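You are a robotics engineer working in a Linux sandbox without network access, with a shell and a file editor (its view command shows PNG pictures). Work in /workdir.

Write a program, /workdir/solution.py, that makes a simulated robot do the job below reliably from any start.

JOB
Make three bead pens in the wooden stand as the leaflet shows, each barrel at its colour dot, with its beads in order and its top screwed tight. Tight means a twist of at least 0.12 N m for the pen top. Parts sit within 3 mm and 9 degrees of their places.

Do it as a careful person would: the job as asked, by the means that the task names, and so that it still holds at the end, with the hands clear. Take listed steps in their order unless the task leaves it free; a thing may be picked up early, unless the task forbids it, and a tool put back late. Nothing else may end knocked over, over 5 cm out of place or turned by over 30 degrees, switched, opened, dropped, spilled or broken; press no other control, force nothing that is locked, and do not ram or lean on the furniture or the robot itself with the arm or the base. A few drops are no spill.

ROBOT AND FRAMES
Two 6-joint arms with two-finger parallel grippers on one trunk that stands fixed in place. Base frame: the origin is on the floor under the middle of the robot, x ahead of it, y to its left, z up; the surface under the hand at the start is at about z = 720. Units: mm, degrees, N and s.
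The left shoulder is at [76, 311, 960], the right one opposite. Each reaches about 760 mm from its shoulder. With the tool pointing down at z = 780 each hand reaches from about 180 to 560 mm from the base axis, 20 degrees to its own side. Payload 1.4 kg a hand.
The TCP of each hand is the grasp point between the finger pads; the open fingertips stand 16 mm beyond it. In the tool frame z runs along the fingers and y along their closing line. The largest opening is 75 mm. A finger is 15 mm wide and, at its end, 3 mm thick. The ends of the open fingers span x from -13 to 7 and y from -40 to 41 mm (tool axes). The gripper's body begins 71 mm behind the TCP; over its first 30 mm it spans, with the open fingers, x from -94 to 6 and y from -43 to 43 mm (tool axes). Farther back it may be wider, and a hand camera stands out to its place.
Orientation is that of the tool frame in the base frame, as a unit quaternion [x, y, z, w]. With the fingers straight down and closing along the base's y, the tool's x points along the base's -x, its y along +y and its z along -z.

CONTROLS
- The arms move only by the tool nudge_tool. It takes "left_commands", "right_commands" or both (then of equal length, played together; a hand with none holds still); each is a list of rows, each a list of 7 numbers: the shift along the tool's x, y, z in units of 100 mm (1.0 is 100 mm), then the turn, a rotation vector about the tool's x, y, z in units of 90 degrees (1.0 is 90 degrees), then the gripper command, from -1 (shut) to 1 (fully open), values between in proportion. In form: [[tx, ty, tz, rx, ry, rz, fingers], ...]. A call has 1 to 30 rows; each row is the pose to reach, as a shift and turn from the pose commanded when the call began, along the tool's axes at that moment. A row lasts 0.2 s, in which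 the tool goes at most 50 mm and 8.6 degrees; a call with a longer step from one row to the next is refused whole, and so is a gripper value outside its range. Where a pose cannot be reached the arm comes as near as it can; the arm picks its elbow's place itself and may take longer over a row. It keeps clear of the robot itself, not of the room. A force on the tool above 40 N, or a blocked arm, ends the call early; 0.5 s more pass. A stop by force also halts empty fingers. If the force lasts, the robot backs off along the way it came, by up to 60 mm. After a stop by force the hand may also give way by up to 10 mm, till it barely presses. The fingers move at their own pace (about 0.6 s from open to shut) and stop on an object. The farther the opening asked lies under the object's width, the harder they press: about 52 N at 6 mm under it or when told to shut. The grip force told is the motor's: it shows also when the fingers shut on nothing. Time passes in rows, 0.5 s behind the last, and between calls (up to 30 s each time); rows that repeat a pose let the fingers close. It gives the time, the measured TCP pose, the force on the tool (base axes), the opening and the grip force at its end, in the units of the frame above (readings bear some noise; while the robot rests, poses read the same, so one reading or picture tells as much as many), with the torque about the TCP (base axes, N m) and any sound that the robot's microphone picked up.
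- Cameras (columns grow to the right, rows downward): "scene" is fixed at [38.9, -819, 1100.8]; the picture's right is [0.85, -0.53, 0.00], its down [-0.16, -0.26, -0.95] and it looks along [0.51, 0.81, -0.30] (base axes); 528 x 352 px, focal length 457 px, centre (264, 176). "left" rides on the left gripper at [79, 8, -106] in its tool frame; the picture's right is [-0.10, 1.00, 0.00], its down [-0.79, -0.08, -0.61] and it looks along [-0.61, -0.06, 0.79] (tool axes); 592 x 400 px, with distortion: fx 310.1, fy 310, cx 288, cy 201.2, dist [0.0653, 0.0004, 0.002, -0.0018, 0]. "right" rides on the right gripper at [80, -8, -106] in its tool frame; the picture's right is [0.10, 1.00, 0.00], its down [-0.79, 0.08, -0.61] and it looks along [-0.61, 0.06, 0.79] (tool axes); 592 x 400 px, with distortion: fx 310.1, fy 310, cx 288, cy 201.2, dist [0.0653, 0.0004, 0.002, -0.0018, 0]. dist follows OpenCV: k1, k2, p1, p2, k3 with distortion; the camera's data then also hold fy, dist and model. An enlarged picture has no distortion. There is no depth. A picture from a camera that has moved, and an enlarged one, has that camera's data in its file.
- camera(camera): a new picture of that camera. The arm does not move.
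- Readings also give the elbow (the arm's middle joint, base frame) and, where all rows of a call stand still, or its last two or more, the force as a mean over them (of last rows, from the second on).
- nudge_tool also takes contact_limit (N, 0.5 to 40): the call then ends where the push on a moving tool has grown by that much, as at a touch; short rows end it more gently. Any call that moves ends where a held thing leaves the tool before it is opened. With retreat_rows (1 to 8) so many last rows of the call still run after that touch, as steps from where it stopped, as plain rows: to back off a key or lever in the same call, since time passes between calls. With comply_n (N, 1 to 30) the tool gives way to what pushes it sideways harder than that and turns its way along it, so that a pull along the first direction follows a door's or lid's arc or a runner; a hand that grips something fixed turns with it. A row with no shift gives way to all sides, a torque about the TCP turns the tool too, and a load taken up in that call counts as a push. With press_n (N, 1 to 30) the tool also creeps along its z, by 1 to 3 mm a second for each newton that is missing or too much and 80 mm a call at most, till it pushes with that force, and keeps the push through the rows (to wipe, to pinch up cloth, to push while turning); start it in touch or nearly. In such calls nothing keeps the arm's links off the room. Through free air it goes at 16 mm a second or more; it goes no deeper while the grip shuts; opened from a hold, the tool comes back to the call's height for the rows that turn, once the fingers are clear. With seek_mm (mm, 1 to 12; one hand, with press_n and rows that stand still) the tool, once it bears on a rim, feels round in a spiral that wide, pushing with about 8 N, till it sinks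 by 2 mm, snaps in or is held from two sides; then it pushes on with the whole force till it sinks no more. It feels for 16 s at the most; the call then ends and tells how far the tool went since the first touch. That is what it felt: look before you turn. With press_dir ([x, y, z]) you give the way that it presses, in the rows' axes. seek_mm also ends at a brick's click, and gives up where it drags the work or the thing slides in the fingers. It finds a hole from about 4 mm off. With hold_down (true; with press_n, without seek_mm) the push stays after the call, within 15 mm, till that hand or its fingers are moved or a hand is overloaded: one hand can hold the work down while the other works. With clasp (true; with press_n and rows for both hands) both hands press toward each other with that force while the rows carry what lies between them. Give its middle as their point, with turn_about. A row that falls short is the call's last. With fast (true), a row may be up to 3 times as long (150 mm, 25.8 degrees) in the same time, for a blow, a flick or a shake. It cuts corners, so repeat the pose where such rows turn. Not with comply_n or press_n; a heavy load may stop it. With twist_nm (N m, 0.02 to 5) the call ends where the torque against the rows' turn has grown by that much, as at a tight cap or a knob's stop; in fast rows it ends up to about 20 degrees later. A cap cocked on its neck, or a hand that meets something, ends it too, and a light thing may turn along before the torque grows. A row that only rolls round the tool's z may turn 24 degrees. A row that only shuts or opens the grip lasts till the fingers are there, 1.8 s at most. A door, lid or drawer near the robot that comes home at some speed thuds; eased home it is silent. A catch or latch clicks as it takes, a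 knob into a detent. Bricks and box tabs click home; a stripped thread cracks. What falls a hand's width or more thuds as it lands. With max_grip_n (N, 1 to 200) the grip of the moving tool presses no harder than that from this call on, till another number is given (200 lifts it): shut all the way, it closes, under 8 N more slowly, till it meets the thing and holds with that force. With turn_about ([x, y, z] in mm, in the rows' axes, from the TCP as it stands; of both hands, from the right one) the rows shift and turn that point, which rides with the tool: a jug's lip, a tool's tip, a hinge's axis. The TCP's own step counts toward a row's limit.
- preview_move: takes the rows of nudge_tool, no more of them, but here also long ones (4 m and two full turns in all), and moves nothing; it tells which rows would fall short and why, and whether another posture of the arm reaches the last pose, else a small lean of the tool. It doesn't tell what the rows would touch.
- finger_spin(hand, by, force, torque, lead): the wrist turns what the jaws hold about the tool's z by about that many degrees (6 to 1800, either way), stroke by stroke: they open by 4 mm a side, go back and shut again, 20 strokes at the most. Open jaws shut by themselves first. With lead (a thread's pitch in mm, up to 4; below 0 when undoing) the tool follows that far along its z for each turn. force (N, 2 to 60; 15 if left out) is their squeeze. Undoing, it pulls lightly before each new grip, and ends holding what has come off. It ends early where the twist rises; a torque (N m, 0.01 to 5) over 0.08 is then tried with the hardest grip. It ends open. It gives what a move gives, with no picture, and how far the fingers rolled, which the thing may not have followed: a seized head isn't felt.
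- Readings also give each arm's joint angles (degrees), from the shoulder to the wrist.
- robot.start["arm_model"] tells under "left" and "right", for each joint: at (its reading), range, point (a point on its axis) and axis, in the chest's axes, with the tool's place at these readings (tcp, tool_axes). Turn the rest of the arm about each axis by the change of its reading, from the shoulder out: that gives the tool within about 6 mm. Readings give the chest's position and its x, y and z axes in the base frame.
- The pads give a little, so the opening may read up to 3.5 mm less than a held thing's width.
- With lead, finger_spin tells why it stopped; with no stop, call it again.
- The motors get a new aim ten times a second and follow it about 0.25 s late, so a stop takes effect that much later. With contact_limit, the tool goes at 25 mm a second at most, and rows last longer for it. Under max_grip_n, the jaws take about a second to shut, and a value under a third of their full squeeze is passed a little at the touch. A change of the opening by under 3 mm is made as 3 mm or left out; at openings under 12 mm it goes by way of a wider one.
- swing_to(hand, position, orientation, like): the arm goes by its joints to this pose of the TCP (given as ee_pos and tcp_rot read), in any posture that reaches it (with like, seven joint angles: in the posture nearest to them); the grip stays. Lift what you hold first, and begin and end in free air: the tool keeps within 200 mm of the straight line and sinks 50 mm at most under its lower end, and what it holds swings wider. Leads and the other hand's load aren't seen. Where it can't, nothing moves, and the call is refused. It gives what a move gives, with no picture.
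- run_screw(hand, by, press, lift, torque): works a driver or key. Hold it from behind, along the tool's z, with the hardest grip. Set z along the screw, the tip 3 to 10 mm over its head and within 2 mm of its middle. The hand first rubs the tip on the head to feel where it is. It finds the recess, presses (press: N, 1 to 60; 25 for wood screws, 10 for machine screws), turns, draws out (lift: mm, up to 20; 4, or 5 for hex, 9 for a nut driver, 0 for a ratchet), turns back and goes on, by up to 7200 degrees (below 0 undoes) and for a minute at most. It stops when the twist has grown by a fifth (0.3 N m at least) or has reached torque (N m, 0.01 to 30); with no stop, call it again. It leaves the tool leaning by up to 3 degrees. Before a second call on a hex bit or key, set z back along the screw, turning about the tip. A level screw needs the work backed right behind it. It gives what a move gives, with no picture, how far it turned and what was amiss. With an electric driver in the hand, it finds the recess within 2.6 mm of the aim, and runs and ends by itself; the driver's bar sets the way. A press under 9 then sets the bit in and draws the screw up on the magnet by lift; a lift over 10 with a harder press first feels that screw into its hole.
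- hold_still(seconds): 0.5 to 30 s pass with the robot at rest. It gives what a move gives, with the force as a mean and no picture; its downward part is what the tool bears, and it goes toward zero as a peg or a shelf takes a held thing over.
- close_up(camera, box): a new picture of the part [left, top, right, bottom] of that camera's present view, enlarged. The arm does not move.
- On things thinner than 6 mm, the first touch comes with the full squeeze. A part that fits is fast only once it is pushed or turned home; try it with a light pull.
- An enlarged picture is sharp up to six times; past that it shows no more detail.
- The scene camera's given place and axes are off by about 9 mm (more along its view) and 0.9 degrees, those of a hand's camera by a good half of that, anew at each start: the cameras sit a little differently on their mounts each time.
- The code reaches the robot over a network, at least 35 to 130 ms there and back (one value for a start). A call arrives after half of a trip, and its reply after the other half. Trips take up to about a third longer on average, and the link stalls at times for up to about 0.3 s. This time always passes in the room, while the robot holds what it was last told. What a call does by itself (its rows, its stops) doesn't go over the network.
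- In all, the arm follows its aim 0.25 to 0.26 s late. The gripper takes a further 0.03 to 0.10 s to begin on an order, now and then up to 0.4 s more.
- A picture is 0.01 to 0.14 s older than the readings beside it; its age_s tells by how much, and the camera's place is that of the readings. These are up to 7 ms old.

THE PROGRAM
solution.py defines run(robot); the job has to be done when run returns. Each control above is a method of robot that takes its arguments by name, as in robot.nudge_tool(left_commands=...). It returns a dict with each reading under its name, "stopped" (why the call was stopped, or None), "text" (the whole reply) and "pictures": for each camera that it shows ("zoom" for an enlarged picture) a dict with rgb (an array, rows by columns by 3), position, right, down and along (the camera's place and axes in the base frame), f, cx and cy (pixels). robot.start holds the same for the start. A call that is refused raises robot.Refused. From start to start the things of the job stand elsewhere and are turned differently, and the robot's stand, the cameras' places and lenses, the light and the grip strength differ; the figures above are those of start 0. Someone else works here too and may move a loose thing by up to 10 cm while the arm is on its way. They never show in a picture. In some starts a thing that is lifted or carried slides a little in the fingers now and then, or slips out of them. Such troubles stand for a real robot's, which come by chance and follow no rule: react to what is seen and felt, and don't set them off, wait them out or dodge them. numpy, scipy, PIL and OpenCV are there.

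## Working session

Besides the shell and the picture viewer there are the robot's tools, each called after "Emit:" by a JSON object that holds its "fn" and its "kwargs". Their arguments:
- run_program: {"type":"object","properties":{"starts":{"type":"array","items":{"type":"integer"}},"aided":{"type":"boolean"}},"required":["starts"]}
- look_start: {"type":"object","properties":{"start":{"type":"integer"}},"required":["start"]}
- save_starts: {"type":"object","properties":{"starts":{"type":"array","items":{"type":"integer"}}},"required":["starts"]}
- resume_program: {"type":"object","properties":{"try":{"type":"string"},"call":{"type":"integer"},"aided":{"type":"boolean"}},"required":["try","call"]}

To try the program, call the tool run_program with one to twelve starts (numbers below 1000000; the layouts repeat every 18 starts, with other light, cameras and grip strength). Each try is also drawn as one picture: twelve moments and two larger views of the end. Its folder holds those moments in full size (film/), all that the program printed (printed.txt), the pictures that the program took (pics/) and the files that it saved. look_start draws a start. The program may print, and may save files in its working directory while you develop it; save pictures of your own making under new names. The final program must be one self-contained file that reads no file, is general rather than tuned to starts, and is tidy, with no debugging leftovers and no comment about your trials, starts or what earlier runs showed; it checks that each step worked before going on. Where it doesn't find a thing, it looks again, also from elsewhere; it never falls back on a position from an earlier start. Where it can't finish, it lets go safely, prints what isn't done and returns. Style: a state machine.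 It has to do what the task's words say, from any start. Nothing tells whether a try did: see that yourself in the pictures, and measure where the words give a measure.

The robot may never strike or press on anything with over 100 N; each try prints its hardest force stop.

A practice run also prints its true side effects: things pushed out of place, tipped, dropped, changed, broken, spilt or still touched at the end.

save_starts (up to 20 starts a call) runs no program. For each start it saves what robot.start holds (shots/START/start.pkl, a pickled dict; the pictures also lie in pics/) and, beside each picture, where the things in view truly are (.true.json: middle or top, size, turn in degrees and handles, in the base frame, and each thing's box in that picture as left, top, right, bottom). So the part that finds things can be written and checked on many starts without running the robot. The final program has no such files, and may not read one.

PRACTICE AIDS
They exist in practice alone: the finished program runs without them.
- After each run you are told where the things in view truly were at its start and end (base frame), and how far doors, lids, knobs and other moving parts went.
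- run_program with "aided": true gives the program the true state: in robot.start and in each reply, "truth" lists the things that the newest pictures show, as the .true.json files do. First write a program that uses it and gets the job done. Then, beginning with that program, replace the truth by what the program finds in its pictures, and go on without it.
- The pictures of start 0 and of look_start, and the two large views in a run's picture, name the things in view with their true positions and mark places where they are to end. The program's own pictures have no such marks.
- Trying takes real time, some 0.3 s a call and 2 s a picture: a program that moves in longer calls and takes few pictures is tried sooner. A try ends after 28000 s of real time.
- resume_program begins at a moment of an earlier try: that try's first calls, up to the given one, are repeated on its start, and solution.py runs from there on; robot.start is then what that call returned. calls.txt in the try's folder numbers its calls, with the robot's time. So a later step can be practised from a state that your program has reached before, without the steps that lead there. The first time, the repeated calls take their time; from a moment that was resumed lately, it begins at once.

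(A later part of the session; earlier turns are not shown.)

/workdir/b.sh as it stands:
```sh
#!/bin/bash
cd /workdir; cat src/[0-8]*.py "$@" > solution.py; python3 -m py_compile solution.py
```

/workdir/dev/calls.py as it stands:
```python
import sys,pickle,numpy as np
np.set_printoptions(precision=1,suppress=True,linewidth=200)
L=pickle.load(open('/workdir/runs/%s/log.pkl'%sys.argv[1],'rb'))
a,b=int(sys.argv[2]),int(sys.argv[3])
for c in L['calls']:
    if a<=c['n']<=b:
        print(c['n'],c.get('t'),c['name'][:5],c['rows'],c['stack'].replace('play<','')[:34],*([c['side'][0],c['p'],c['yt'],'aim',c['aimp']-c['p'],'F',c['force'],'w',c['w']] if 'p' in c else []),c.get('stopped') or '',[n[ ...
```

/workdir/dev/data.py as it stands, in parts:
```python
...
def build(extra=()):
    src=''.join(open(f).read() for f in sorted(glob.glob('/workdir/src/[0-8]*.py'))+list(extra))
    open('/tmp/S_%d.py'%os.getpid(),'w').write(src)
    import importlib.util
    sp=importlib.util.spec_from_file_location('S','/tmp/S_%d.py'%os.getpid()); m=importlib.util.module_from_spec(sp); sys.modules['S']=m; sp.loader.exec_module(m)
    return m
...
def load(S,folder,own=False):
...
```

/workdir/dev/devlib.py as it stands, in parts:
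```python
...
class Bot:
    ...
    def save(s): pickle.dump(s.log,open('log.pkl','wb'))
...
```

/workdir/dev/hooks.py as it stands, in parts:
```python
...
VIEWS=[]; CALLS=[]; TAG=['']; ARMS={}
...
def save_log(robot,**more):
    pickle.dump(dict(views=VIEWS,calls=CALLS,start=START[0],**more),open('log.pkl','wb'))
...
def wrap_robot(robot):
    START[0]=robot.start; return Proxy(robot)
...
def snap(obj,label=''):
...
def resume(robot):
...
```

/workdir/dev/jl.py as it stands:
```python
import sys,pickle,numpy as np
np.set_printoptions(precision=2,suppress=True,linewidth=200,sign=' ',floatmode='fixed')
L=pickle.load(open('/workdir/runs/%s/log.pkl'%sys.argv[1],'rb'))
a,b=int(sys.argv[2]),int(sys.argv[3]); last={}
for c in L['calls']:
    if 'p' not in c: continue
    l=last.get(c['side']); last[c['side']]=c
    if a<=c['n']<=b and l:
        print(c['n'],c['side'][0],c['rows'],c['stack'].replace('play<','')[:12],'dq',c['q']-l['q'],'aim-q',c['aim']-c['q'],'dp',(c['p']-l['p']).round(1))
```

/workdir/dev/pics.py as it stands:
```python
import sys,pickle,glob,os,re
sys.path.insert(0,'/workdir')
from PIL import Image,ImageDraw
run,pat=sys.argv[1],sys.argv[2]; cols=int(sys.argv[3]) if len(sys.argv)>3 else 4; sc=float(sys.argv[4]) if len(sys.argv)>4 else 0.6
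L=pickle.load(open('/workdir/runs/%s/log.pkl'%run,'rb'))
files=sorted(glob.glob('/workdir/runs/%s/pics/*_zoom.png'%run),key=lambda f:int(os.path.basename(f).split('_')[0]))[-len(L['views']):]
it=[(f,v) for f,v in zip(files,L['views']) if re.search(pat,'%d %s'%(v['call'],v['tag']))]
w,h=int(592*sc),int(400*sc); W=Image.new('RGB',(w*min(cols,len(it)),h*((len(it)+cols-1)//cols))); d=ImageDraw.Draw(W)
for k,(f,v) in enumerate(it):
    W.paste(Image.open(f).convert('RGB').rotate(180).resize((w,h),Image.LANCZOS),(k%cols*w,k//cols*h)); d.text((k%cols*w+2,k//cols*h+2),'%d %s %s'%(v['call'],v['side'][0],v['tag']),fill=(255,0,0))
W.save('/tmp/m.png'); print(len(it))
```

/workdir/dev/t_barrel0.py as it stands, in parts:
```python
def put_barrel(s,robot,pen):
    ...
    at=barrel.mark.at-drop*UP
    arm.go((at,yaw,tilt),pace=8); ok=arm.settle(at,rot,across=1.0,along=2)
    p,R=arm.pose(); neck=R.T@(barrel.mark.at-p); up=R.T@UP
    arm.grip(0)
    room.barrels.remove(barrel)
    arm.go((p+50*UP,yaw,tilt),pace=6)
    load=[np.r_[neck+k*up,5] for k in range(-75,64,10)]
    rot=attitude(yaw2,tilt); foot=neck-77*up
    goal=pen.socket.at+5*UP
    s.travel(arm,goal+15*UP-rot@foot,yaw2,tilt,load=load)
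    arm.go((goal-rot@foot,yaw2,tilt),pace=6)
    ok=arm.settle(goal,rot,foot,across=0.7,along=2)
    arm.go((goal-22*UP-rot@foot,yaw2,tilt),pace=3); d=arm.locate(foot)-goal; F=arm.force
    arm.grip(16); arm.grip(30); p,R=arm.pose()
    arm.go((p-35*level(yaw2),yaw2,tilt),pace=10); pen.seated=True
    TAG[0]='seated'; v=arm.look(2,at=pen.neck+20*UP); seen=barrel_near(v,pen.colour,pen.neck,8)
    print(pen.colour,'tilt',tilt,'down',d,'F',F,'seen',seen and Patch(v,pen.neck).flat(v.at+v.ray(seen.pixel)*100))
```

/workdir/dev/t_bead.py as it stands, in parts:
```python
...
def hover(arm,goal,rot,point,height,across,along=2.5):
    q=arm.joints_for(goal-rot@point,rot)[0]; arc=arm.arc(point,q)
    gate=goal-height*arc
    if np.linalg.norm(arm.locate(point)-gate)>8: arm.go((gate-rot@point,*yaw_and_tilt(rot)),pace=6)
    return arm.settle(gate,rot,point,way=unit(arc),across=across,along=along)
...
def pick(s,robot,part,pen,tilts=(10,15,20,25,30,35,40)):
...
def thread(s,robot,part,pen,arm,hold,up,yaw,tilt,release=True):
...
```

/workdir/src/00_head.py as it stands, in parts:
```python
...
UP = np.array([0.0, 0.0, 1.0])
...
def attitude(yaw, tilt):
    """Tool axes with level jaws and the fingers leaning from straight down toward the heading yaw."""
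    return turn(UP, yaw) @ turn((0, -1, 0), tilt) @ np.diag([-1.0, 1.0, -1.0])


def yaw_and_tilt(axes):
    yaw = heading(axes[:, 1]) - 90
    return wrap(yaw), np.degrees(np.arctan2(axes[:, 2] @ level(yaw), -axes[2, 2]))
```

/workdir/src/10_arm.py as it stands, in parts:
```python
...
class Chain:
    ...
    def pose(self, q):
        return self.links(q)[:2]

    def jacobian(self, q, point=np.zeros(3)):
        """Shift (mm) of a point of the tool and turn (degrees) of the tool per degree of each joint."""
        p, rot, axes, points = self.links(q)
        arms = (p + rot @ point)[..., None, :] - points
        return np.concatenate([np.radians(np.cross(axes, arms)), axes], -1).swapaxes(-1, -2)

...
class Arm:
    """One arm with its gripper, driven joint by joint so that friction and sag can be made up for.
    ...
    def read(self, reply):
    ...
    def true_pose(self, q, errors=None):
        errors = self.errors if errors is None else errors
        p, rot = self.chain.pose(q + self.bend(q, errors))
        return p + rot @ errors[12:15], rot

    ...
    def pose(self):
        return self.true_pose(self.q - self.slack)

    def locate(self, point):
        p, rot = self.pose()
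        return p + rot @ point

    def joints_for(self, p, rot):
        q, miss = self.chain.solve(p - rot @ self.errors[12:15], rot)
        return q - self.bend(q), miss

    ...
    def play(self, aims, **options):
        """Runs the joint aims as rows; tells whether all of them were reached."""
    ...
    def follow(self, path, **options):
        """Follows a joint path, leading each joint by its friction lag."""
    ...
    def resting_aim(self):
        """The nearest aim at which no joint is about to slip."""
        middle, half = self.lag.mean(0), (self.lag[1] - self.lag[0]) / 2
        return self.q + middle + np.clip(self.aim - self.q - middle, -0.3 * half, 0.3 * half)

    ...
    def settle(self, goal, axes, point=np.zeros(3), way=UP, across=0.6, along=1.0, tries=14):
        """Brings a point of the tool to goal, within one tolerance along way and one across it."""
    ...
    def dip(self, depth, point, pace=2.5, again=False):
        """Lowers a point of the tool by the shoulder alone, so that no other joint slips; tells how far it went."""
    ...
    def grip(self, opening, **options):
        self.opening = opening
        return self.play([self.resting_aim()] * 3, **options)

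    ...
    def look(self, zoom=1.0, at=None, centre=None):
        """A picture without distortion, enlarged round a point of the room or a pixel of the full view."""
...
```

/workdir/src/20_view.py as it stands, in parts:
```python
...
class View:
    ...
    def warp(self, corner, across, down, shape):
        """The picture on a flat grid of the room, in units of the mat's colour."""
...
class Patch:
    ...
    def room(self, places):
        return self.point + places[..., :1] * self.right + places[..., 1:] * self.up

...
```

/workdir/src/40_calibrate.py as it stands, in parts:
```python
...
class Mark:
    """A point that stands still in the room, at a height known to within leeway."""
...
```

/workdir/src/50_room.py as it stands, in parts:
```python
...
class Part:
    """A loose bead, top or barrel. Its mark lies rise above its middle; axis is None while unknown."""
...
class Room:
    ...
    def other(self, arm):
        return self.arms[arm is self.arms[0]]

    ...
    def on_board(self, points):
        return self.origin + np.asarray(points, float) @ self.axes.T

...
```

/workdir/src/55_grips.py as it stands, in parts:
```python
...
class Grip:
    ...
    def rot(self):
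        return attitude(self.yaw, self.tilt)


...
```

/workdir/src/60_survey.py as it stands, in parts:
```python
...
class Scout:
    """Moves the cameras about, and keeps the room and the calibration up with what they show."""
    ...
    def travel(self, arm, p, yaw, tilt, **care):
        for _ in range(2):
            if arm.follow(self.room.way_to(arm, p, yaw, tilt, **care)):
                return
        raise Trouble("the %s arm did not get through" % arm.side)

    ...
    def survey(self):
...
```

View /tmp/m.png

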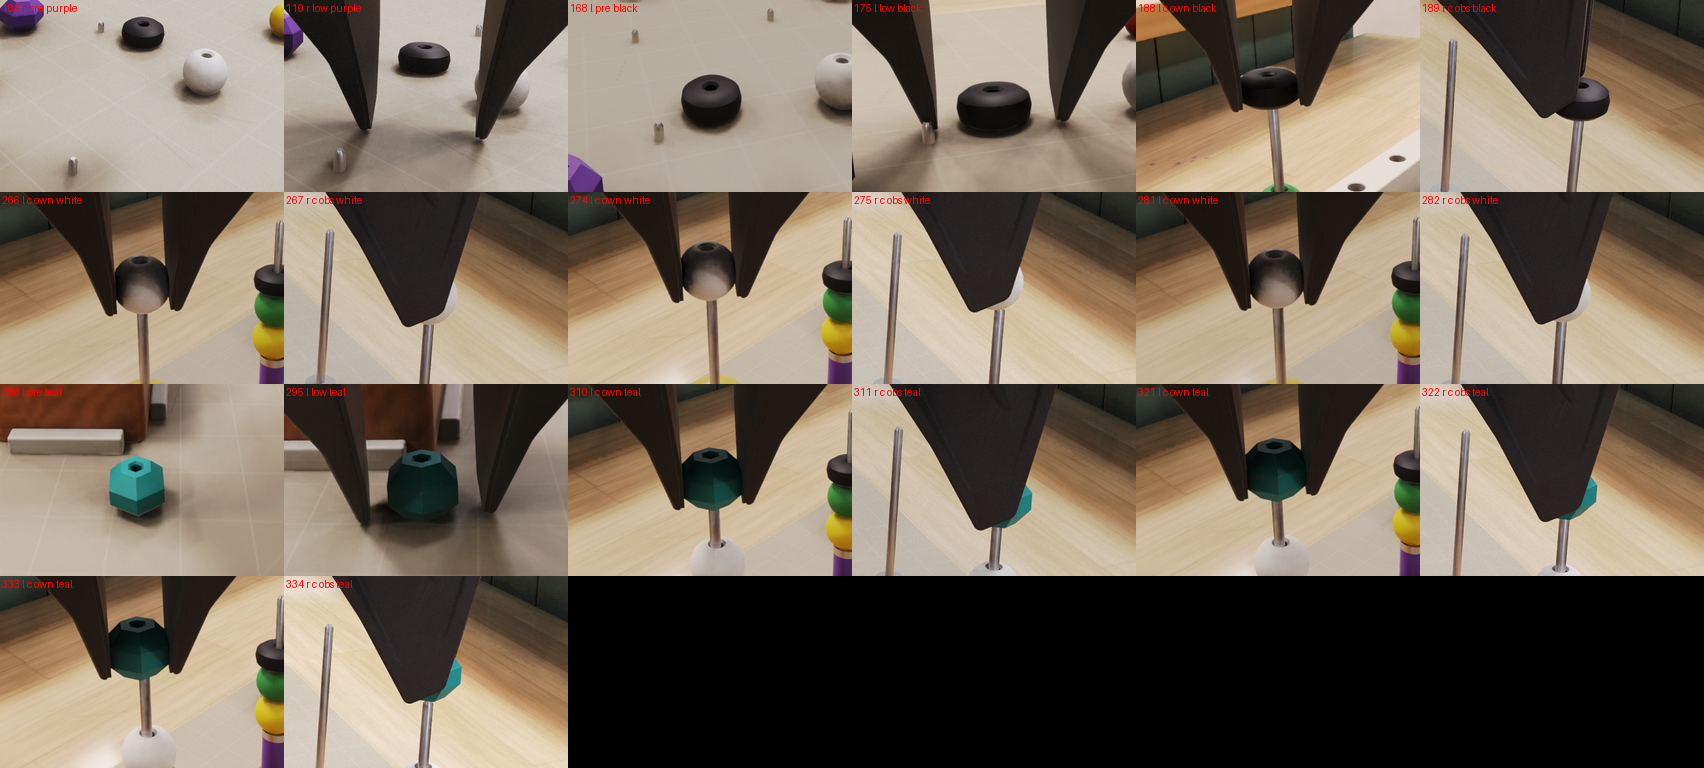

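```bash
cd /workdir
python3 - <<'EOF'
t=open('/workdir/dev/t_barrel0.py').read()
a=t.index("    goal=pen.socket.at+5*UP"); b=t.index("    arm.grip(16)")
t=t[:a]+'''    goal=pen.socket.at-3*UP
    s.travel(arm,goal+25*UP-rot@foot,yaw2,tilt,load=load)
    ok=hover(arm,goal,rot,foot,8,0.8)
    p0=arm.locate(foot); arm.dip(p0[2]-goal[2]+16,foot); d=arm.locate(foot)-p0; F=arm.force
'''+t[b:]
open('/workdir/dev/t_barrel0.py','w').write(t)
EOF
cat > dev/r1.py <<'EOF'
def run(robot):
    robot=wrap_robot(robot); s=Scout(robot)
    try:
        s.survey(); del VIEWS[:]; snap(s,'surveyed')
        for pen in s.room.pens: put_barrel(s,robot,pen)
        pen=s.room.pens[1]
        part=Part('top',Mark(s.room.on_board([-89,-44,733.]),0.3),0.0,UP); s.room.parts.append(part)
        r=pick(s,robot,part,pen,tilts=(0,))
        arm=r[0]
        tip,hold=thread(s,robot,part,pen,*r,release=False)
        s.keep=(arm,tip,hold,r[2],part)
        o=s.room.other(arm); TAG[0]='wide'; o.look(); o.look(2,at=pen.tip+50*UP)
        arm.grip(0); snap(s,'over')
    finally:
        save_log(robot)
EOF
./b.sh dev/hooks.py dev/t_barrel0.py dev/t_bead.py dev/r1.py
```

```text
(no output)
```

Emit:
{"fn": "run_program", "kwargs": {"starts": [11]}}

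```text
start 11: the program ran to its end; ended at 169 s after 117 calls; force stops 0; side effects: bp top2 is still touched; picture: runs/019_start11/film.png
truly, at the start (base frame, mm): pen barrel middle [445.0, -270.0, 796.0], turned -90.0 degrees; round bead middle [315.0, 295.0, 733.0], turned -90.0 degrees; flat bead middle [266.0, 373.0, 730.0], turned -164.0 degrees; round bead middle [403.0, 202.0, 733.0], turned -23.0 degrees; pen barrel middle [445.0, -170.0, 796.0], turned -90.0 degrees; round bead middle [237.0, -127.0, 733.0], turned 160.0 degrees; flat bead middle [277.0, 187.0, 730.0], turned -111.0 degrees; round bead middle [420.0, 403.0, 733.0], turned -167.0 degrees; faceted bead middle [320.0, 216.0, 733.0], turned 96.0 degrees; pen barrel middle [445.0, -220.0, 796.0], turned -90.0 degrees; faceted bead middle [255.0, 295.0, 733.0], turned -90.0 degrees; round bead middle [408.0, 286.0, 733.0], turned -91.0 degrees; flat bead middle [315.0, 427.0, 730.0], turned 165.0 degrees; pen top middle [289.0, 127.0, 733.0], turned -52.0 degrees; pen top middle [227.0, 108.0, 733.0], turned -103.0 degrees; pen top middle [276.0, 6.0, 733.0], turned -161.0 degrees
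truly, at the end (base frame, mm): pen barrel middle [365.0, 120.0, 802.0], turned -57.0 degrees; round bead middle [315.0, 295.0, 733.0], turned -90.0 degrees; flat bead middle [266.0, 373.0, 730.0], turned -164.0 degrees; round bead middle [403.0, 202.0, 733.0], turned -23.0 degrees; pen barrel middle [366.0, 51.0, 802.0], turned -31.0 degrees; flat bead middle [277.0, 187.0, 730.0], turned -111.0 degrees; round bead middle [420.0, 403.0, 733.0], turned -167.0 degrees; faceted bead middle [320.0, 216.0, 733.0], turned 96.0 degrees; pen barrel middle [364.0, -20.0, 802.0], turned -57.0 degrees; faceted bead middle [255.0, 295.0, 733.0], turned -90.0 degrees; round bead middle [408.0, 286.0, 733.0], turned -91.0 degrees; flat bead middle [315.0, 427.0, 730.0], turned 165.0 degrees; pen top middle [289.0, 127.0, 733.0], turned -52.0 degrees; pen top middle [227.0, 108.0, 733.0], turned -103.0 degrees; pen top middle [368.0, 52.0, 885.0], turned -146.0 degrees; pen stand middle [365.0, 50.0, 746.0], turned -90.0 degrees
snap 52 surveyed
pink tilt 55 down [ -3.9   -4.76 -22.16] F [-1.9 -2.   1. ] seen [-0.42  3.53]
teal tilt 60 down [ -2.76  -3.27 -17.04] F [ 0.2 -1.3  2.2] seen [0.96 3.04]
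purple tilt 45 down [ -3.94  -4.56 -19.1 ] F [-1.3 -1.4  1.1] seen [0.23 1.52]
top left -53.0 0 seen [ 1.4 -2.   0. ]
   low True 6s [5.69 0.3 ] dz 0.7 off [-0.81 -1.27  0.  ] 0.75 hold [ 0.69 -0.05  8.95] w 11.6 21.5
    a tip [3.8  1.66] bead [ 0.43 -0.37  2.  ] rel [-4.83 -1.49 14.52] [0.56 0.6  1.09 0.44]
   over True 8s w 11.2
snap 117 over
```

```bash
cd /workdir; python3 dev/pics.py 019_start11 ' (wide|.*top)' 3 0.9
```

```text
6
```

View /tmp/m.png

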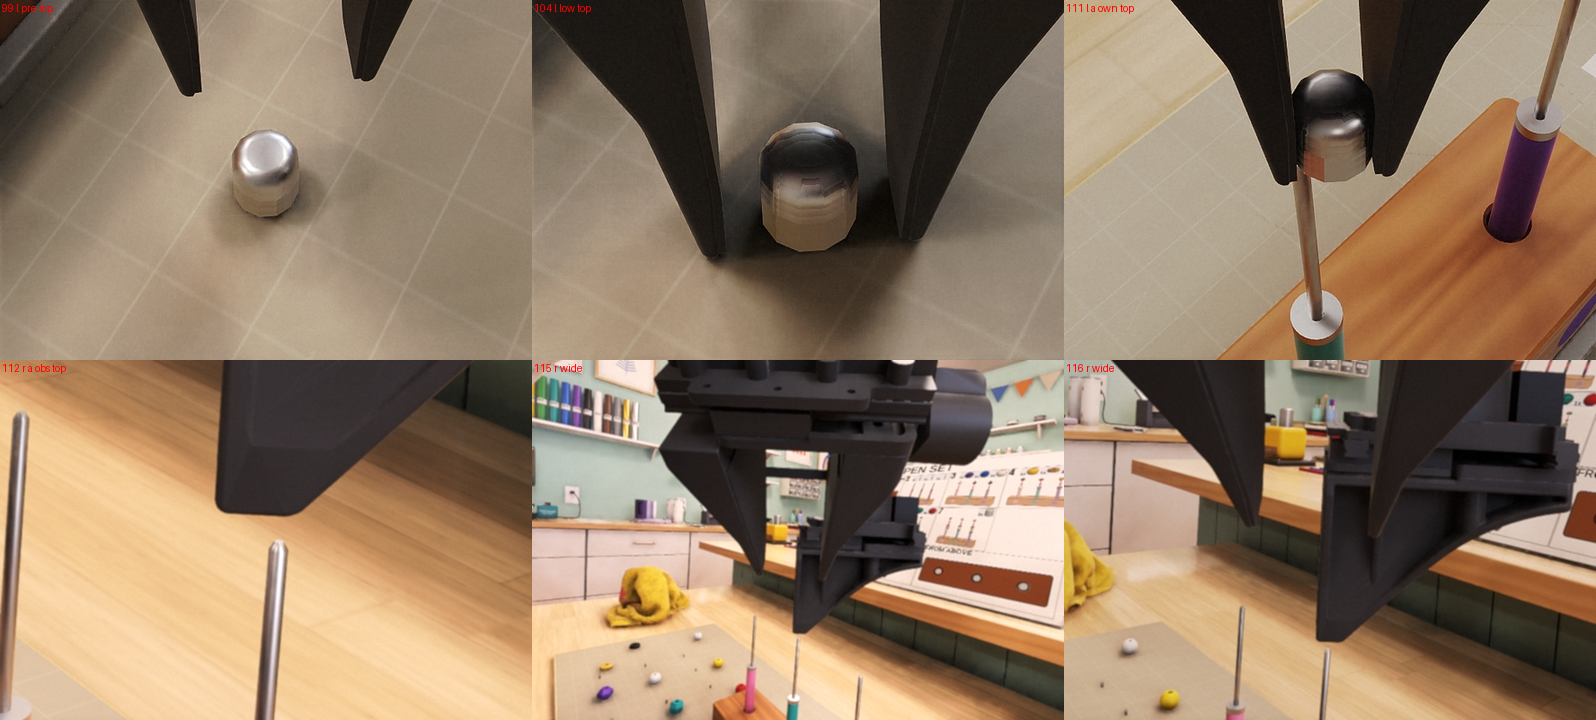

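```bash
cd /workdir; cat > dev/r1.py <<'EOF'
def st(robot,pen,tag):
    T=robot.camera(camera='right').get('truth') or []
    c=[t for t in T if np.linalg.norm(np.array(t['centre'])[:2]-pen.tip[:2])<15 and 'stand' not in t['name'] and 'board' not in t['name']]
    print('  ',tag,[(t['name'][4:],t['centre'],t['tilt'],t['yaw']) for t in c])
    return c
def run(robot):
    robot=wrap_robot(robot); s=resume(robot)
    try:
        arm,tip,hold,up,part=s.keep; pen=s.room.pens[1]; o=s.room.other(arm)
        print(st(robot,pen,'over'))
        p0=arm.locate(hold); arm.dip(p0[2]-tip[2]+2,hold,pace=2); print('down',arm.locate(hold)-tip,arm.force)
        TAG[0]='down'; o.look(6,at=tip); arm.look(3.5,at=tip); st(robot,pen,'down')
        arm.dip(4,hold,again=True); print('down',arm.locate(hold)-tip,arm.force); st(robot,pen,'down')
        for k in range(3):
            r=robot.finger_spin(hand=arm.side,by=360,force=20,torque=0.2,lead=1.0); arm.read(r)
            print([l for l in r['text'].split('\n') if not l.startswith(('left_','right_','chest'))],arm.locate(hold)-tip,r['left_ft_torque'])
            TAG[0]='spun'; o.look(6,at=tip); arm.look(3.5,at=tip); st(robot,pen,'spun')
    finally:
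        save_log(robot)
EOF
./b.sh dev/hooks.py dev/t_bead.py dev/r1.py
```

```text
(no output)
```

Emit:
{"fn": "resume_program", "kwargs": {"try": "019_start11", "call": 117, "aided": true}}

```text
start 11: the program ran to its end; ended at 249 s after 19 calls; force stops 0; side effects: bp top2 is still touched; picture: runs/020_start11/film.png
truly, at the start (base frame, mm): pen barrel middle [445.0, -270.0, 796.0], turned -90.0 degrees; round bead middle [315.0, 295.0, 733.0], turned -90.0 degrees; flat bead middle [266.0, 373.0, 730.0], turned -164.0 degrees; round bead middle [403.0, 202.0, 733.0], turned -23.0 degrees; pen barrel middle [445.0, -170.0, 796.0], turned -90.0 degrees; round bead middle [237.0, -127.0, 733.0], turned 160.0 degrees; flat bead middle [277.0, 187.0, 730.0], turned -111.0 degrees; round bead middle [420.0, 403.0, 733.0], turned -167.0 degrees; faceted bead middle [320.0, 216.0, 733.0], turned 96.0 degrees; pen barrel middle [445.0, -220.0, 796.0], turned -90.0 degrees; faceted bead middle [255.0, 295.0, 733.0], turned -90.0 degrees; round bead middle [408.0, 286.0, 733.0], turned -91.0 degrees; flat bead middle [315.0, 427.0, 730.0], turned 165.0 degrees; pen top middle [289.0, 127.0, 733.0], turned -52.0 degrees; pen top middle [227.0, 108.0, 733.0], turned -103.0 degrees; pen top middle [276.0, 6.0, 733.0], turned -161.0 degrees
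truly, at the end (base frame, mm): pen barrel middle [366.0, 121.0, 802.0], turned -56.0 degrees; round bead middle [315.0, 295.0, 733.0], turned -90.0 degrees; flat bead middle [266.0, 373.0, 730.0], turned -164.0 degrees; round bead middle [403.0, 202.0, 733.0], turned -23.0 degrees; pen barrel middle [367.0, 51.0, 802.0], turned -34.0 degrees; flat bead middle [277.0, 187.0, 730.0], turned -111.0 degrees; round bead middle [420.0, 403.0, 733.0], turned -167.0 degrees; faceted bead middle [320.0, 216.0, 733.0], turned 96.0 degrees; pen barrel middle [365.0, -20.0, 802.0], turned -56.0 degrees; faceted bead middle [255.0, 295.0, 733.0], turned -90.0 degrees; round bead middle [408.0, 286.0, 733.0], turned -91.0 degrees; flat bead middle [315.0, 427.0, 730.0], turned 165.0 degrees; pen top middle [289.0, 127.0, 733.0], turned -52.0 degrees; pen top middle [227.0, 108.0, 733.0], turned -103.0 degrees; pen top middle [370.0, 52.0, 874.0], turned 148.0 degrees; pen stand middle [365.0, 51.0, 746.0], turned -90.0 degrees
resumed /workdir/runs/019_start11/snap_117.pkl
   over [('barrel', [366.0, 51.0, 802.0], 2, -31.0), ('top', [368.0, 52.0, 885.0], 2, -146.0)]
[{'name': 'pen barrel', 'centre': [366.0, 51.0, 802.0], 'size': [10.0, 10.0, 140.0], 'yaw': -31.0, 'tilt': 2, 'foot_top_z': [732.0, 872.0]}, {'name': 'pen top', 'centre': [368.0, 52.0, 885.0], 'size': [12.0, 12.0, 14.0], 'yaw': -146.0, 'tilt': 2, 'foot_top_z': [878.0, 892.0]}]
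down [-1.9  -0.39  0.76] [-2.5  1.2  2.6]
   down [('barrel', [366.0, 51.0, 802.0], 0, -32.0), ('top', [365.0, 52.0, 874.0], 0, -147.0)]
down [-2.07 -0.55  0.48] [-2.1  2.1  3.7]
   down [('barrel', [366.0, 51.0, 802.0], 0, -32.0), ('top', [365.0, 52.0, 874.0], 0, -147.0)]
['time_s: 239.7', 'fingers rolled: 62.0', 'strokes: 3'] [ -1.62   1.52 -25.06] [-0.01, 0.03, 0.02]
   spun [('barrel', [367.0, 50.0, 802.0], 2, -34.0), ('top', [370.0, 48.0, 874.0], 2, 148.0)]
['time_s: 246.5', 'fingers rolled: 0.0', 'strokes: 0', 'stopped: the wrist has no room to roll'] [ -1.62   1.35 -24.96] [-0.01, -0.01, 0.02]
   spun [('barrel', [367.0, 51.0, 802.0], 2, -34.0), ('top', [370.0, 52.0, 874.0], 2, 148.0)]
['time_s: 248.9', 'fingers rolled: 0.0', 'strokes: 0', 'stopped: the wrist has no room to roll'] [ -1.58   1.3  -24.8 ] [-0.01, -0.01, -0.01]
   spun [('barrel', [367.0, 51.0, 802.0], 2, -34.0), ('top', [370.0, 52.0, 874.0], 2, 148.0)]
```

```bash
cd /workdir; python3 dev/pics.py 020_start11 '.' 4 0.6; python3 dev/calls.py 020_start11 118 140 | cut -c1-250; grep -v '^ *$' runs/020_start11/printed.txt | head -5 | cut -c1-300
```

```text
8
118 None camer 0 st<run<<module><_run_code<_run_mod  
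119 170.9 nudge 8 dip<run<<module><_run_code l [364.9  57.5 883.7] [-39.1  -0.8] aim [ -1.8   0.3 -10. ] F [-2.5  1.2  2.6] w 11.2  
120 None close 0 look<run<<module><_run_code<_run_m  
121 None close 0 look<run<<module><_run_code<_run_m  
122 None camer 0 st<run<<module><_run_code<_run_mod  
123 172.4 nudge 3 dip<run<<module><_run_code l [364.8  57.3 883.4] [-39.2  -0.8] aim [ -2.3   1.  -13.7] F [-2.1  2.1  3.7] w 11.2  
124 None camer 0 st<run<<module><_run_code<_run_mod  
125 239.7 finge 0 run<<module><_run_code<_run_module l [363.5  58.5 857.8] [-164.2    0.3] aim [-1.  -0.2 11.9] F [ 0.8 -1.   0.2] w 75.1  ['fingers rolled: 62.0', 'strokes: 3']
126 None close 0 look<run<<module><_run_code<_run_m  
127 None close 0 look<run<<module><_run_code<_run_m  
128 None camer 0 st<run<<module><_run_code<_run_mod  
129 246.5 finge 0 run<<module><_run_code<_run_module l [363.4  58.4 857.9] [-164.2    0.3] aim [-1.   0.  11.8] F [ 1.2 -0.7  0.9] w 9.9 the wrist has no room to roll ['fingers rolled: 0.0', 'strokes: 0', 'stopped: the wrist has no room to roll']
130 None close 0 look<run<<module><_run_code<_run_m  
131 None close 0 look<run<<module><_run_code<_run_m  
132 None camer 0 st<run<<module><_run_code<_run_mod  
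133 248.9 finge 0 run<<module><_run_code<_run_module l [363.5  58.3 858.1] [-164.2    0.3] aim [-1.   0.1 11.6] F [ 0.3 -2.2  0.7] w 9.9 the wrist has no room to roll ['fingers rolled: 0.0', 'strokes: 0', 'stopped: the wrist has no room to roll']
134 None close 0 look<run<<module><_run_code<_run_m  
135 None close 0 look<run<<module><_run_code<_run_m  
136 None camer 0 st<run<<module><_run_code<_run_mod  
resumed /workdir/runs/019_start11/snap_117.pkl
   over [('barrel', [366.0, 51.0, 802.0], 2, -31.0), ('top', [368.0, 52.0, 885.0], 2, -146.0)]
[{'name': 'pen barrel', 'centre': [366.0, 51.0, 802.0], 'size': [10.0, 10.0, 140.0], 'yaw': -31.0, 'tilt': 2, 'foot_top_z': [732.0, 872.0]}, {'name': 'pen top', 'centre': [368.0, 52.0, 885.0], 'size': [12.0, 12.0, 14.0], 'yaw': -146.0, 'tilt': 2, 'foot_top_z': [878.0, 892.0]}]
down [-1.9  -0.39  0.76] [-2.5  1.2  2.6]
   down [('barrel', [366.0, 51.0, 802.0], 0, -32.0), ('top', [365.0, 52.0, 874.0], 0, -147.0)]
```

View /tmp/m.png

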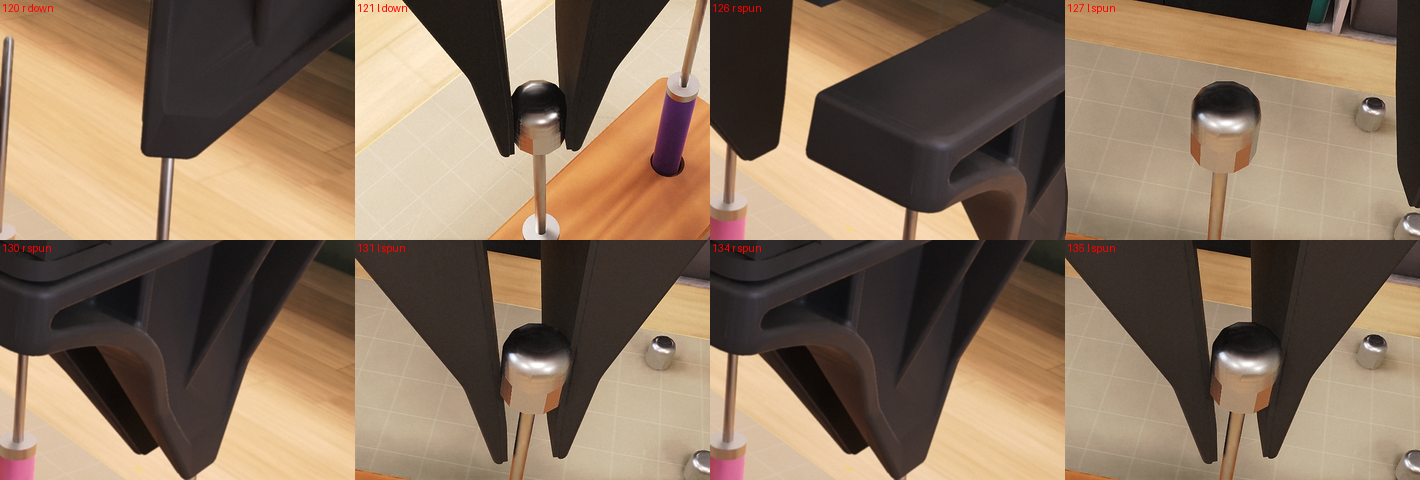

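```bash
cd /workdir; cat > dev/r1.py <<'EOF'
def st(robot,pen,tag):
    T=robot.camera(camera='right').get('truth') or []
    c=[t for t in T if np.linalg.norm(np.array(t['centre'])[:2]-pen.tip[:2])<15 and 'stand' not in t['name'] and 'board' not in t['name']]
    print('  ',tag,[(t['name'][4:],t['centre'][2],t['tilt'],t['yaw']) for t in c])
    return c
def roll(arm,to,**k):
    a=arm.resting_aim(); n=int(abs(to-a[5])/7.5)+1
    arm.play([np.r_[a[:5],a[5]+(to-a[5])*i/n] for i in list(range(1,n+1))+[n]],**k)
def run(robot):
    robot=wrap_robot(robot); s=resume(robot)
    try:
        arm,tip,hold,up,part=s.keep; pen=s.room.pens[1]; o=s.room.other(arm)
        p0=arm.locate(hold); arm.dip(p0[2]-tip[2]+2,hold,pace=2); print('down',arm.locate(hold)-tip,arm.force,arm.q)
        st(robot,pen,'down'); j=arm.q[5]; sg=np.sign(arm.chain.jacobian(arm.q)[5,5])
        for k in range(10):
            arm.grip(22); roll(arm,j+sg*70); arm.grip(0,max_grip_n=30)
            roll(arm,j-sg*50); st(robot,pen,'%d %s %s lag %.2f w %.1f'%(k,arm.locate(hold)-tip,arm.reply['left_ft_torque'],arm.aim[5]-arm.q[5],arm.width))
        arm.grip(22); snap(s,'spun')
    finally:
        save_log(robot)
EOF
./b.sh dev/hooks.py dev/t_bead.py dev/r1.py
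```

```text
(no output)
```

Emit:
{"fn": "resume_program", "kwargs": {"try": "019_start11", "call": 117, "aided": true}}

```text
start 11: the program ran to its end; ended at 276 s after 53 calls; force stops 0; side effects: none; picture: runs/021_start11/film.png
truly, at the start (base frame, mm): pen barrel middle [445.0, -270.0, 796.0], turned -90.0 degrees; round bead middle [315.0, 295.0, 733.0], turned -90.0 degrees; flat bead middle [266.0, 373.0, 730.0], turned -164.0 degrees; round bead middle [403.0, 202.0, 733.0], turned -23.0 degrees; pen barrel middle [445.0, -170.0, 796.0], turned -90.0 degrees; round bead middle [237.0, -127.0, 733.0], turned 160.0 degrees; flat bead middle [277.0, 187.0, 730.0], turned -111.0 degrees; round bead middle [420.0, 403.0, 733.0], turned -167.0 degrees; faceted bead middle [320.0, 216.0, 733.0], turned 96.0 degrees; pen barrel middle [445.0, -220.0, 796.0], turned -90.0 degrees; faceted bead middle [255.0, 295.0, 733.0], turned -90.0 degrees; round bead middle [408.0, 286.0, 733.0], turned -91.0 degrees; flat bead middle [315.0, 427.0, 730.0], turned 165.0 degrees; pen top middle [289.0, 127.0, 733.0], turned -52.0 degrees; pen top middle [227.0, 108.0, 733.0], turned -103.0 degrees; pen top middle [276.0, 6.0, 733.0], turned -161.0 degrees
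truly, at the end (base frame, mm): pen barrel middle [363.0, 121.0, 802.0], turned -56.0 degrees; round bead middle [315.0, 295.0, 733.0], turned -90.0 degrees; flat bead middle [266.0, 373.0, 730.0], turned -164.0 degrees; round bead middle [403.0, 202.0, 733.0], turned -23.0 degrees; pen barrel middle [367.0, 51.0, 802.0], turned -101.0 degrees; round bead middle [237.0, -127.0, 733.0], turned 160.0 degrees; flat bead middle [277.0, 187.0, 730.0], turned -111.0 degrees; round bead middle [420.0, 403.0, 733.0], turned -167.0 degrees; faceted bead middle [320.0, 216.0, 733.0], turned 96.0 degrees; pen barrel middle [363.0, -20.0, 802.0], turned -56.0 degrees; faceted bead middle [255.0, 295.0, 733.0], turned -90.0 degrees; round bead middle [408.0, 286.0, 733.0], turned -91.0 degrees; round bead middle [259.0, -327.0, 733.0], turned -64.0 degrees; flat bead middle [315.0, 427.0, 730.0], turned 165.0 degrees; pen top middle [289.0, 127.0, 733.0], turned -52.0 degrees; pen top middle [227.0, 108.0, 733.0], turned -103.0 degrees
resumed /workdir/runs/019_start11/snap_117.pkl
down [-1.89 -0.1   1.05] [-2.   1.4  1.6] [39.38 38.85 74.19 66.32 89.19  1.31]
   down [('barrel', 802.0, 0, -32.0)]
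   0 [17.23 25.71  2.29] [-0.1, 0.12, -0.02] lag -1.41 w 11.9 [('barrel', 807.0, 11, -103.0)]
   1 [10.19 46.28  6.59] [0.06, 0.03, 0.03] lag -0.87 w 0.0 [('barrel', 802.0, 2, -101.0)]
   2 [ 3.22 57.88 10.57] [0.03, -0.02, 0.04] lag -1.09 w 0.0 [('barrel', 802.0, 2, -101.0)]
   3 [-2.02 66.83 15.31] [0.01, -0.04, 0.01] lag -1.01 w 0.0 [('barrel', 802.0, 2, -101.0)]
   4 [-5.77 72.79 18.89] [-0.02, -0.02, 0.05] lag -0.90 w 0.0 [('barrel', 802.0, 2, -101.0)]
   5 [-8.7  77.38 21.85] [0.01, 0.01, 0.0] lag -1.08 w 0.0 [('barrel', 802.0, 2, -101.0)]
   6 [-10.31  80.49  23.85] [0.03, 0.01, 0.03] lag -0.79 w 0.0 [('barrel', 802.0, 2, -101.0)]
   7 [-12.13  82.96  25.74] [0.03, 0.01, 0.01] lag -1.11 w 0.0 [('barrel', 802.0, 2, -101.0)]
   8 [-13.32  84.9   27.4 ] [0.04, 0.0, 0.03] lag -1.11 w 0.0 [('barrel', 802.0, 2, -101.0)]
   9 [-13.92  86.02  28.75] [0.01, -0.05, 0.04] lag -0.99 w 0.0 [('barrel', 802.0, 2, -101.0)]
snap 170 spun
```

```bash
cd /workdir; cat > dev/r1.py <<'EOF'
def st(robot,pen,tag):
    T=robot.camera(camera='right').get('truth') or []
    c=[t for t in T if np.linalg.norm(np.array(t['centre'])[:2]-pen.tip[:2])<15 and 'stand' not in t['name'] and 'board' not in t['name']]
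    print('  ',tag,[(t['name'][4:],t['centre'][2],t['tilt'],t['yaw']) for t in c])
    return c
def swing(arm,pivot,hold,yaw,tilt,pace=4.,**k):
    y0=yaw_and_tilt(arm.pose()[1])[0]; n=int(abs(yaw-y0)/pace)+1
    rot=attitude(np.linspace(y0,yaw,n+1)[1:],tilt)
    return arm.follow(arm.joints_for(pivot-rot@hold,rot)[0],**k)
def run(robot):
    robot=wrap_robot(robot); s=resume(robot)
    try:
        arm,tip,hold,up,part=s.keep; pen=s.room.pens[1]; o=s.room.other(arm)
        p0=arm.locate(hold); arm.dip(p0[2]-tip[2]+2,hold,pace=2); pivot=arm.locate(hold); print('down',pivot-tip,arm.force,arm.q)
        st(robot,pen,'down'); y=yaw_and_tilt(arm.pose()[1])[0]
        for k in range(10):
            swing(arm,pivot,hold,y-45,0); st(robot,pen,'%d %s %s w %.1f'%(k,arm.locate(hold)-pivot,arm.reply['left_ft_torque'],arm.width))
            arm.grip(26); swing(arm,pivot,hold,y+45,0,pace=6); e=arm.locate(hold)-pivot; arm.settle(pivot,attitude(y+45,0),hold,across=1.5,along=1.5); print('back',e); arm.grip(0,max_grip_n=30)
        arm.grip(26); snap(s,'spun')
    finally:
        save_log(robot)
EOF
./b.sh dev/hooks.py dev/t_bead.py dev/r1.py
```

```text
(no output)
```

Emit:
{"fn": "resume_program", "kwargs": {"try": "019_start11", "call": 117, "aided": true}}

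```text
start 11: the program ran to its end; ended at 299 s after 58 calls; force stops 0; side effects: none; picture: runs/022_start11/film.png
truly, at the start (base frame, mm): pen barrel middle [445.0, -270.0, 796.0], turned -90.0 degrees; round bead middle [315.0, 295.0, 733.0], turned -90.0 degrees; flat bead middle [266.0, 373.0, 730.0], turned -164.0 degrees; round bead middle [403.0, 202.0, 733.0], turned -23.0 degrees; pen barrel middle [445.0, -170.0, 796.0], turned -90.0 degrees; round bead middle [237.0, -127.0, 733.0], turned 160.0 degrees; flat bead middle [277.0, 187.0, 730.0], turned -111.0 degrees; round bead middle [420.0, 403.0, 733.0], turned -167.0 degrees; faceted bead middle [320.0, 216.0, 733.0], turned 96.0 degrees; pen barrel middle [445.0, -220.0, 796.0], turned -90.0 degrees; faceted bead middle [255.0, 295.0, 733.0], turned -90.0 degrees; round bead middle [408.0, 286.0, 733.0], turned -91.0 degrees; flat bead middle [315.0, 427.0, 730.0], turned 165.0 degrees; pen top middle [289.0, 127.0, 733.0], turned -52.0 degrees; pen top middle [227.0, 108.0, 733.0], turned -103.0 degrees; pen top middle [276.0, 6.0, 733.0], turned -161.0 degrees
truly, at the end (base frame, mm): pen barrel middle [365.0, 121.0, 802.0], turned -56.0 degrees; round bead middle [315.0, 295.0, 733.0], turned -90.0 degrees; flat bead middle [266.0, 373.0, 730.0], turned -164.0 degrees; round bead middle [403.0, 202.0, 733.0], turned -23.0 degrees; pen barrel middle [366.0, 52.0, 802.0], turned -154.0 degrees; round bead middle [237.0, -127.0, 733.0], turned 160.0 degrees; flat bead middle [277.0, 187.0, 730.0], turned -111.0 degrees; round bead middle [420.0, 403.0, 733.0], turned -167.0 degrees; faceted bead middle [320.0, 216.0, 733.0], turned 96.0 degrees; pen barrel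 middle [367.0, -19.0, 802.0], turned -57.0 degrees; faceted bead middle [255.0, 295.0, 733.0], turned -90.0 degrees; round bead middle [408.0, 286.0, 733.0], turned -91.0 degrees; round bead middle [259.0, -327.0, 733.0], turned -64.0 degrees; flat bead middle [315.0, 427.0, 730.0], turned 165.0 degrees; pen top middle [289.0, 127.0, 733.0], turned -52.0 degrees; pen top middle [227.0, 108.0, 733.0], turned -103.0 degrees
resumed /workdir/runs/019_start11/snap_117.pkl
down [-1.89 -0.1   1.05] [-2.   1.4  1.6] [39.38 38.85 74.19 66.32 89.19  1.31]
   down [('barrel', 802.0, 0, -32.0)]
   0 [ 0.27 -0.84  0.53] [0.05, 0.02, 0.06] w 11.2 [('barrel', 802.0, 0, -77.0)]
back [-1.33 -0.62 -1.35]
   1 [ 1.37 -0.93 -1.13] [0.01, -0.03, 0.04] w 11.2 [('barrel', 802.0, 1, -166.0)]
back [-0.87 -1.18 -1.68]
   2 [ 0.45 -0.47 -0.56] [-0.01, -0.04, 0.03] w 11.2 [('barrel', 802.0, 1, 108.0)]
back [-0.79 -0.53 -1.9 ]
   3 [ 1.54 -1.36  1.09] [-0.03, 0.03, 0.04] w 11.2 [('barrel', 802.0, 1, 21.0)]
back [ 0.29  0.62 -1.83]
   4 [ 1.37 -0.45  0.67] [-0.04, 0.06, 0.02] w 11.2 [('barrel', 802.0, 1, -66.0)]
back [ 0.11 -0.35 -0.66]
   5 [ 2.43 -1.03 -0.38] [-0.01, 0.01, 0.05] w 11.2 [('barrel', 802.0, 1, -156.0)]
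back [-0.85 -0.65 -1.21]
   6 [ 1.82 -0.43 -0.55] [0.01, 0.01, 0.07] w 11.2 [('barrel', 802.0, 1, 115.0)]
back [ 0.26 -0.37 -0.71]
   7 [ 0.92 -1.34 -0.76] [0.03, 0.0, 0.04] w 11.2 [('barrel', 802.0, 1, 26.0)]
back [-0.54 -0.03 -2.31]
   8 [ 1.42 -1.06  0.01] [0.01, 0.02, 0.05] w 11.2 [('barrel', 802.0, 1, -64.0)]
back [ 0.11  0.11 -0.26]
   9 [ 1.52 -1.52 -0.17] [0.02, -0.02, 0.03] w 11.2 [('barrel', 802.0, 1, -154.0)]
back [-1.38  0.78 -1.79]
snap 175 spun
```

```bash
cd /workdir; cat > /tmp/g.py <<'EOF'
import sys; sys.path.insert(0,'/workdir/dev')
from data import *; import cv2
S=build()
L,arms,views=load(S,'/workdir/runs/019_start11',own=True)
c=[c for c in L['calls'] if c.get('side')=='left'][-1]
arms['left'].errors=[v for v in L['views'] if v['side']=='left'][-1]['errors']
p,R=arms['left'].true_pose(c['q'])
out=[]
for v,y in ((views[-1],-8),(views[-1],-35),(views[-2],-35)):
    d=3
    s=np.sign((v.at-p)@R[:,1])
    im=v.warp(p+R@[30,abs(y)*s,-190],-R[:,0]/d,R[:,2]/d,(150*d,220*d))
    im=np.clip(im**0.5*230,0,255).astype(np.uint8).copy()
    for x in range(-120,31,10):
        cv2.line(im,((30-x)*d,0),((30-x)*d,660),(255,0,0) if x%50==0 else (255,200,0),1)
    for z in range(-190,31,10):
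        cv2.line(im,(0,(z+190)*d),(450,(z+190)*d),(255,0,0) if z%50==0 else (255,200,0),1)
    out.append(im); print(R.T@(v.at-p))
Image.fromarray(np.hstack(out)).save('/tmp/m.png')
EOF
python3 /tmp/g.py
```

```text
[   8.67887609 -249.73045096  -87.04549464]
[   8.67887609 -249.73045096  -87.04549464]
[   8.67887609 -249.73045096  -87.04549464]
```

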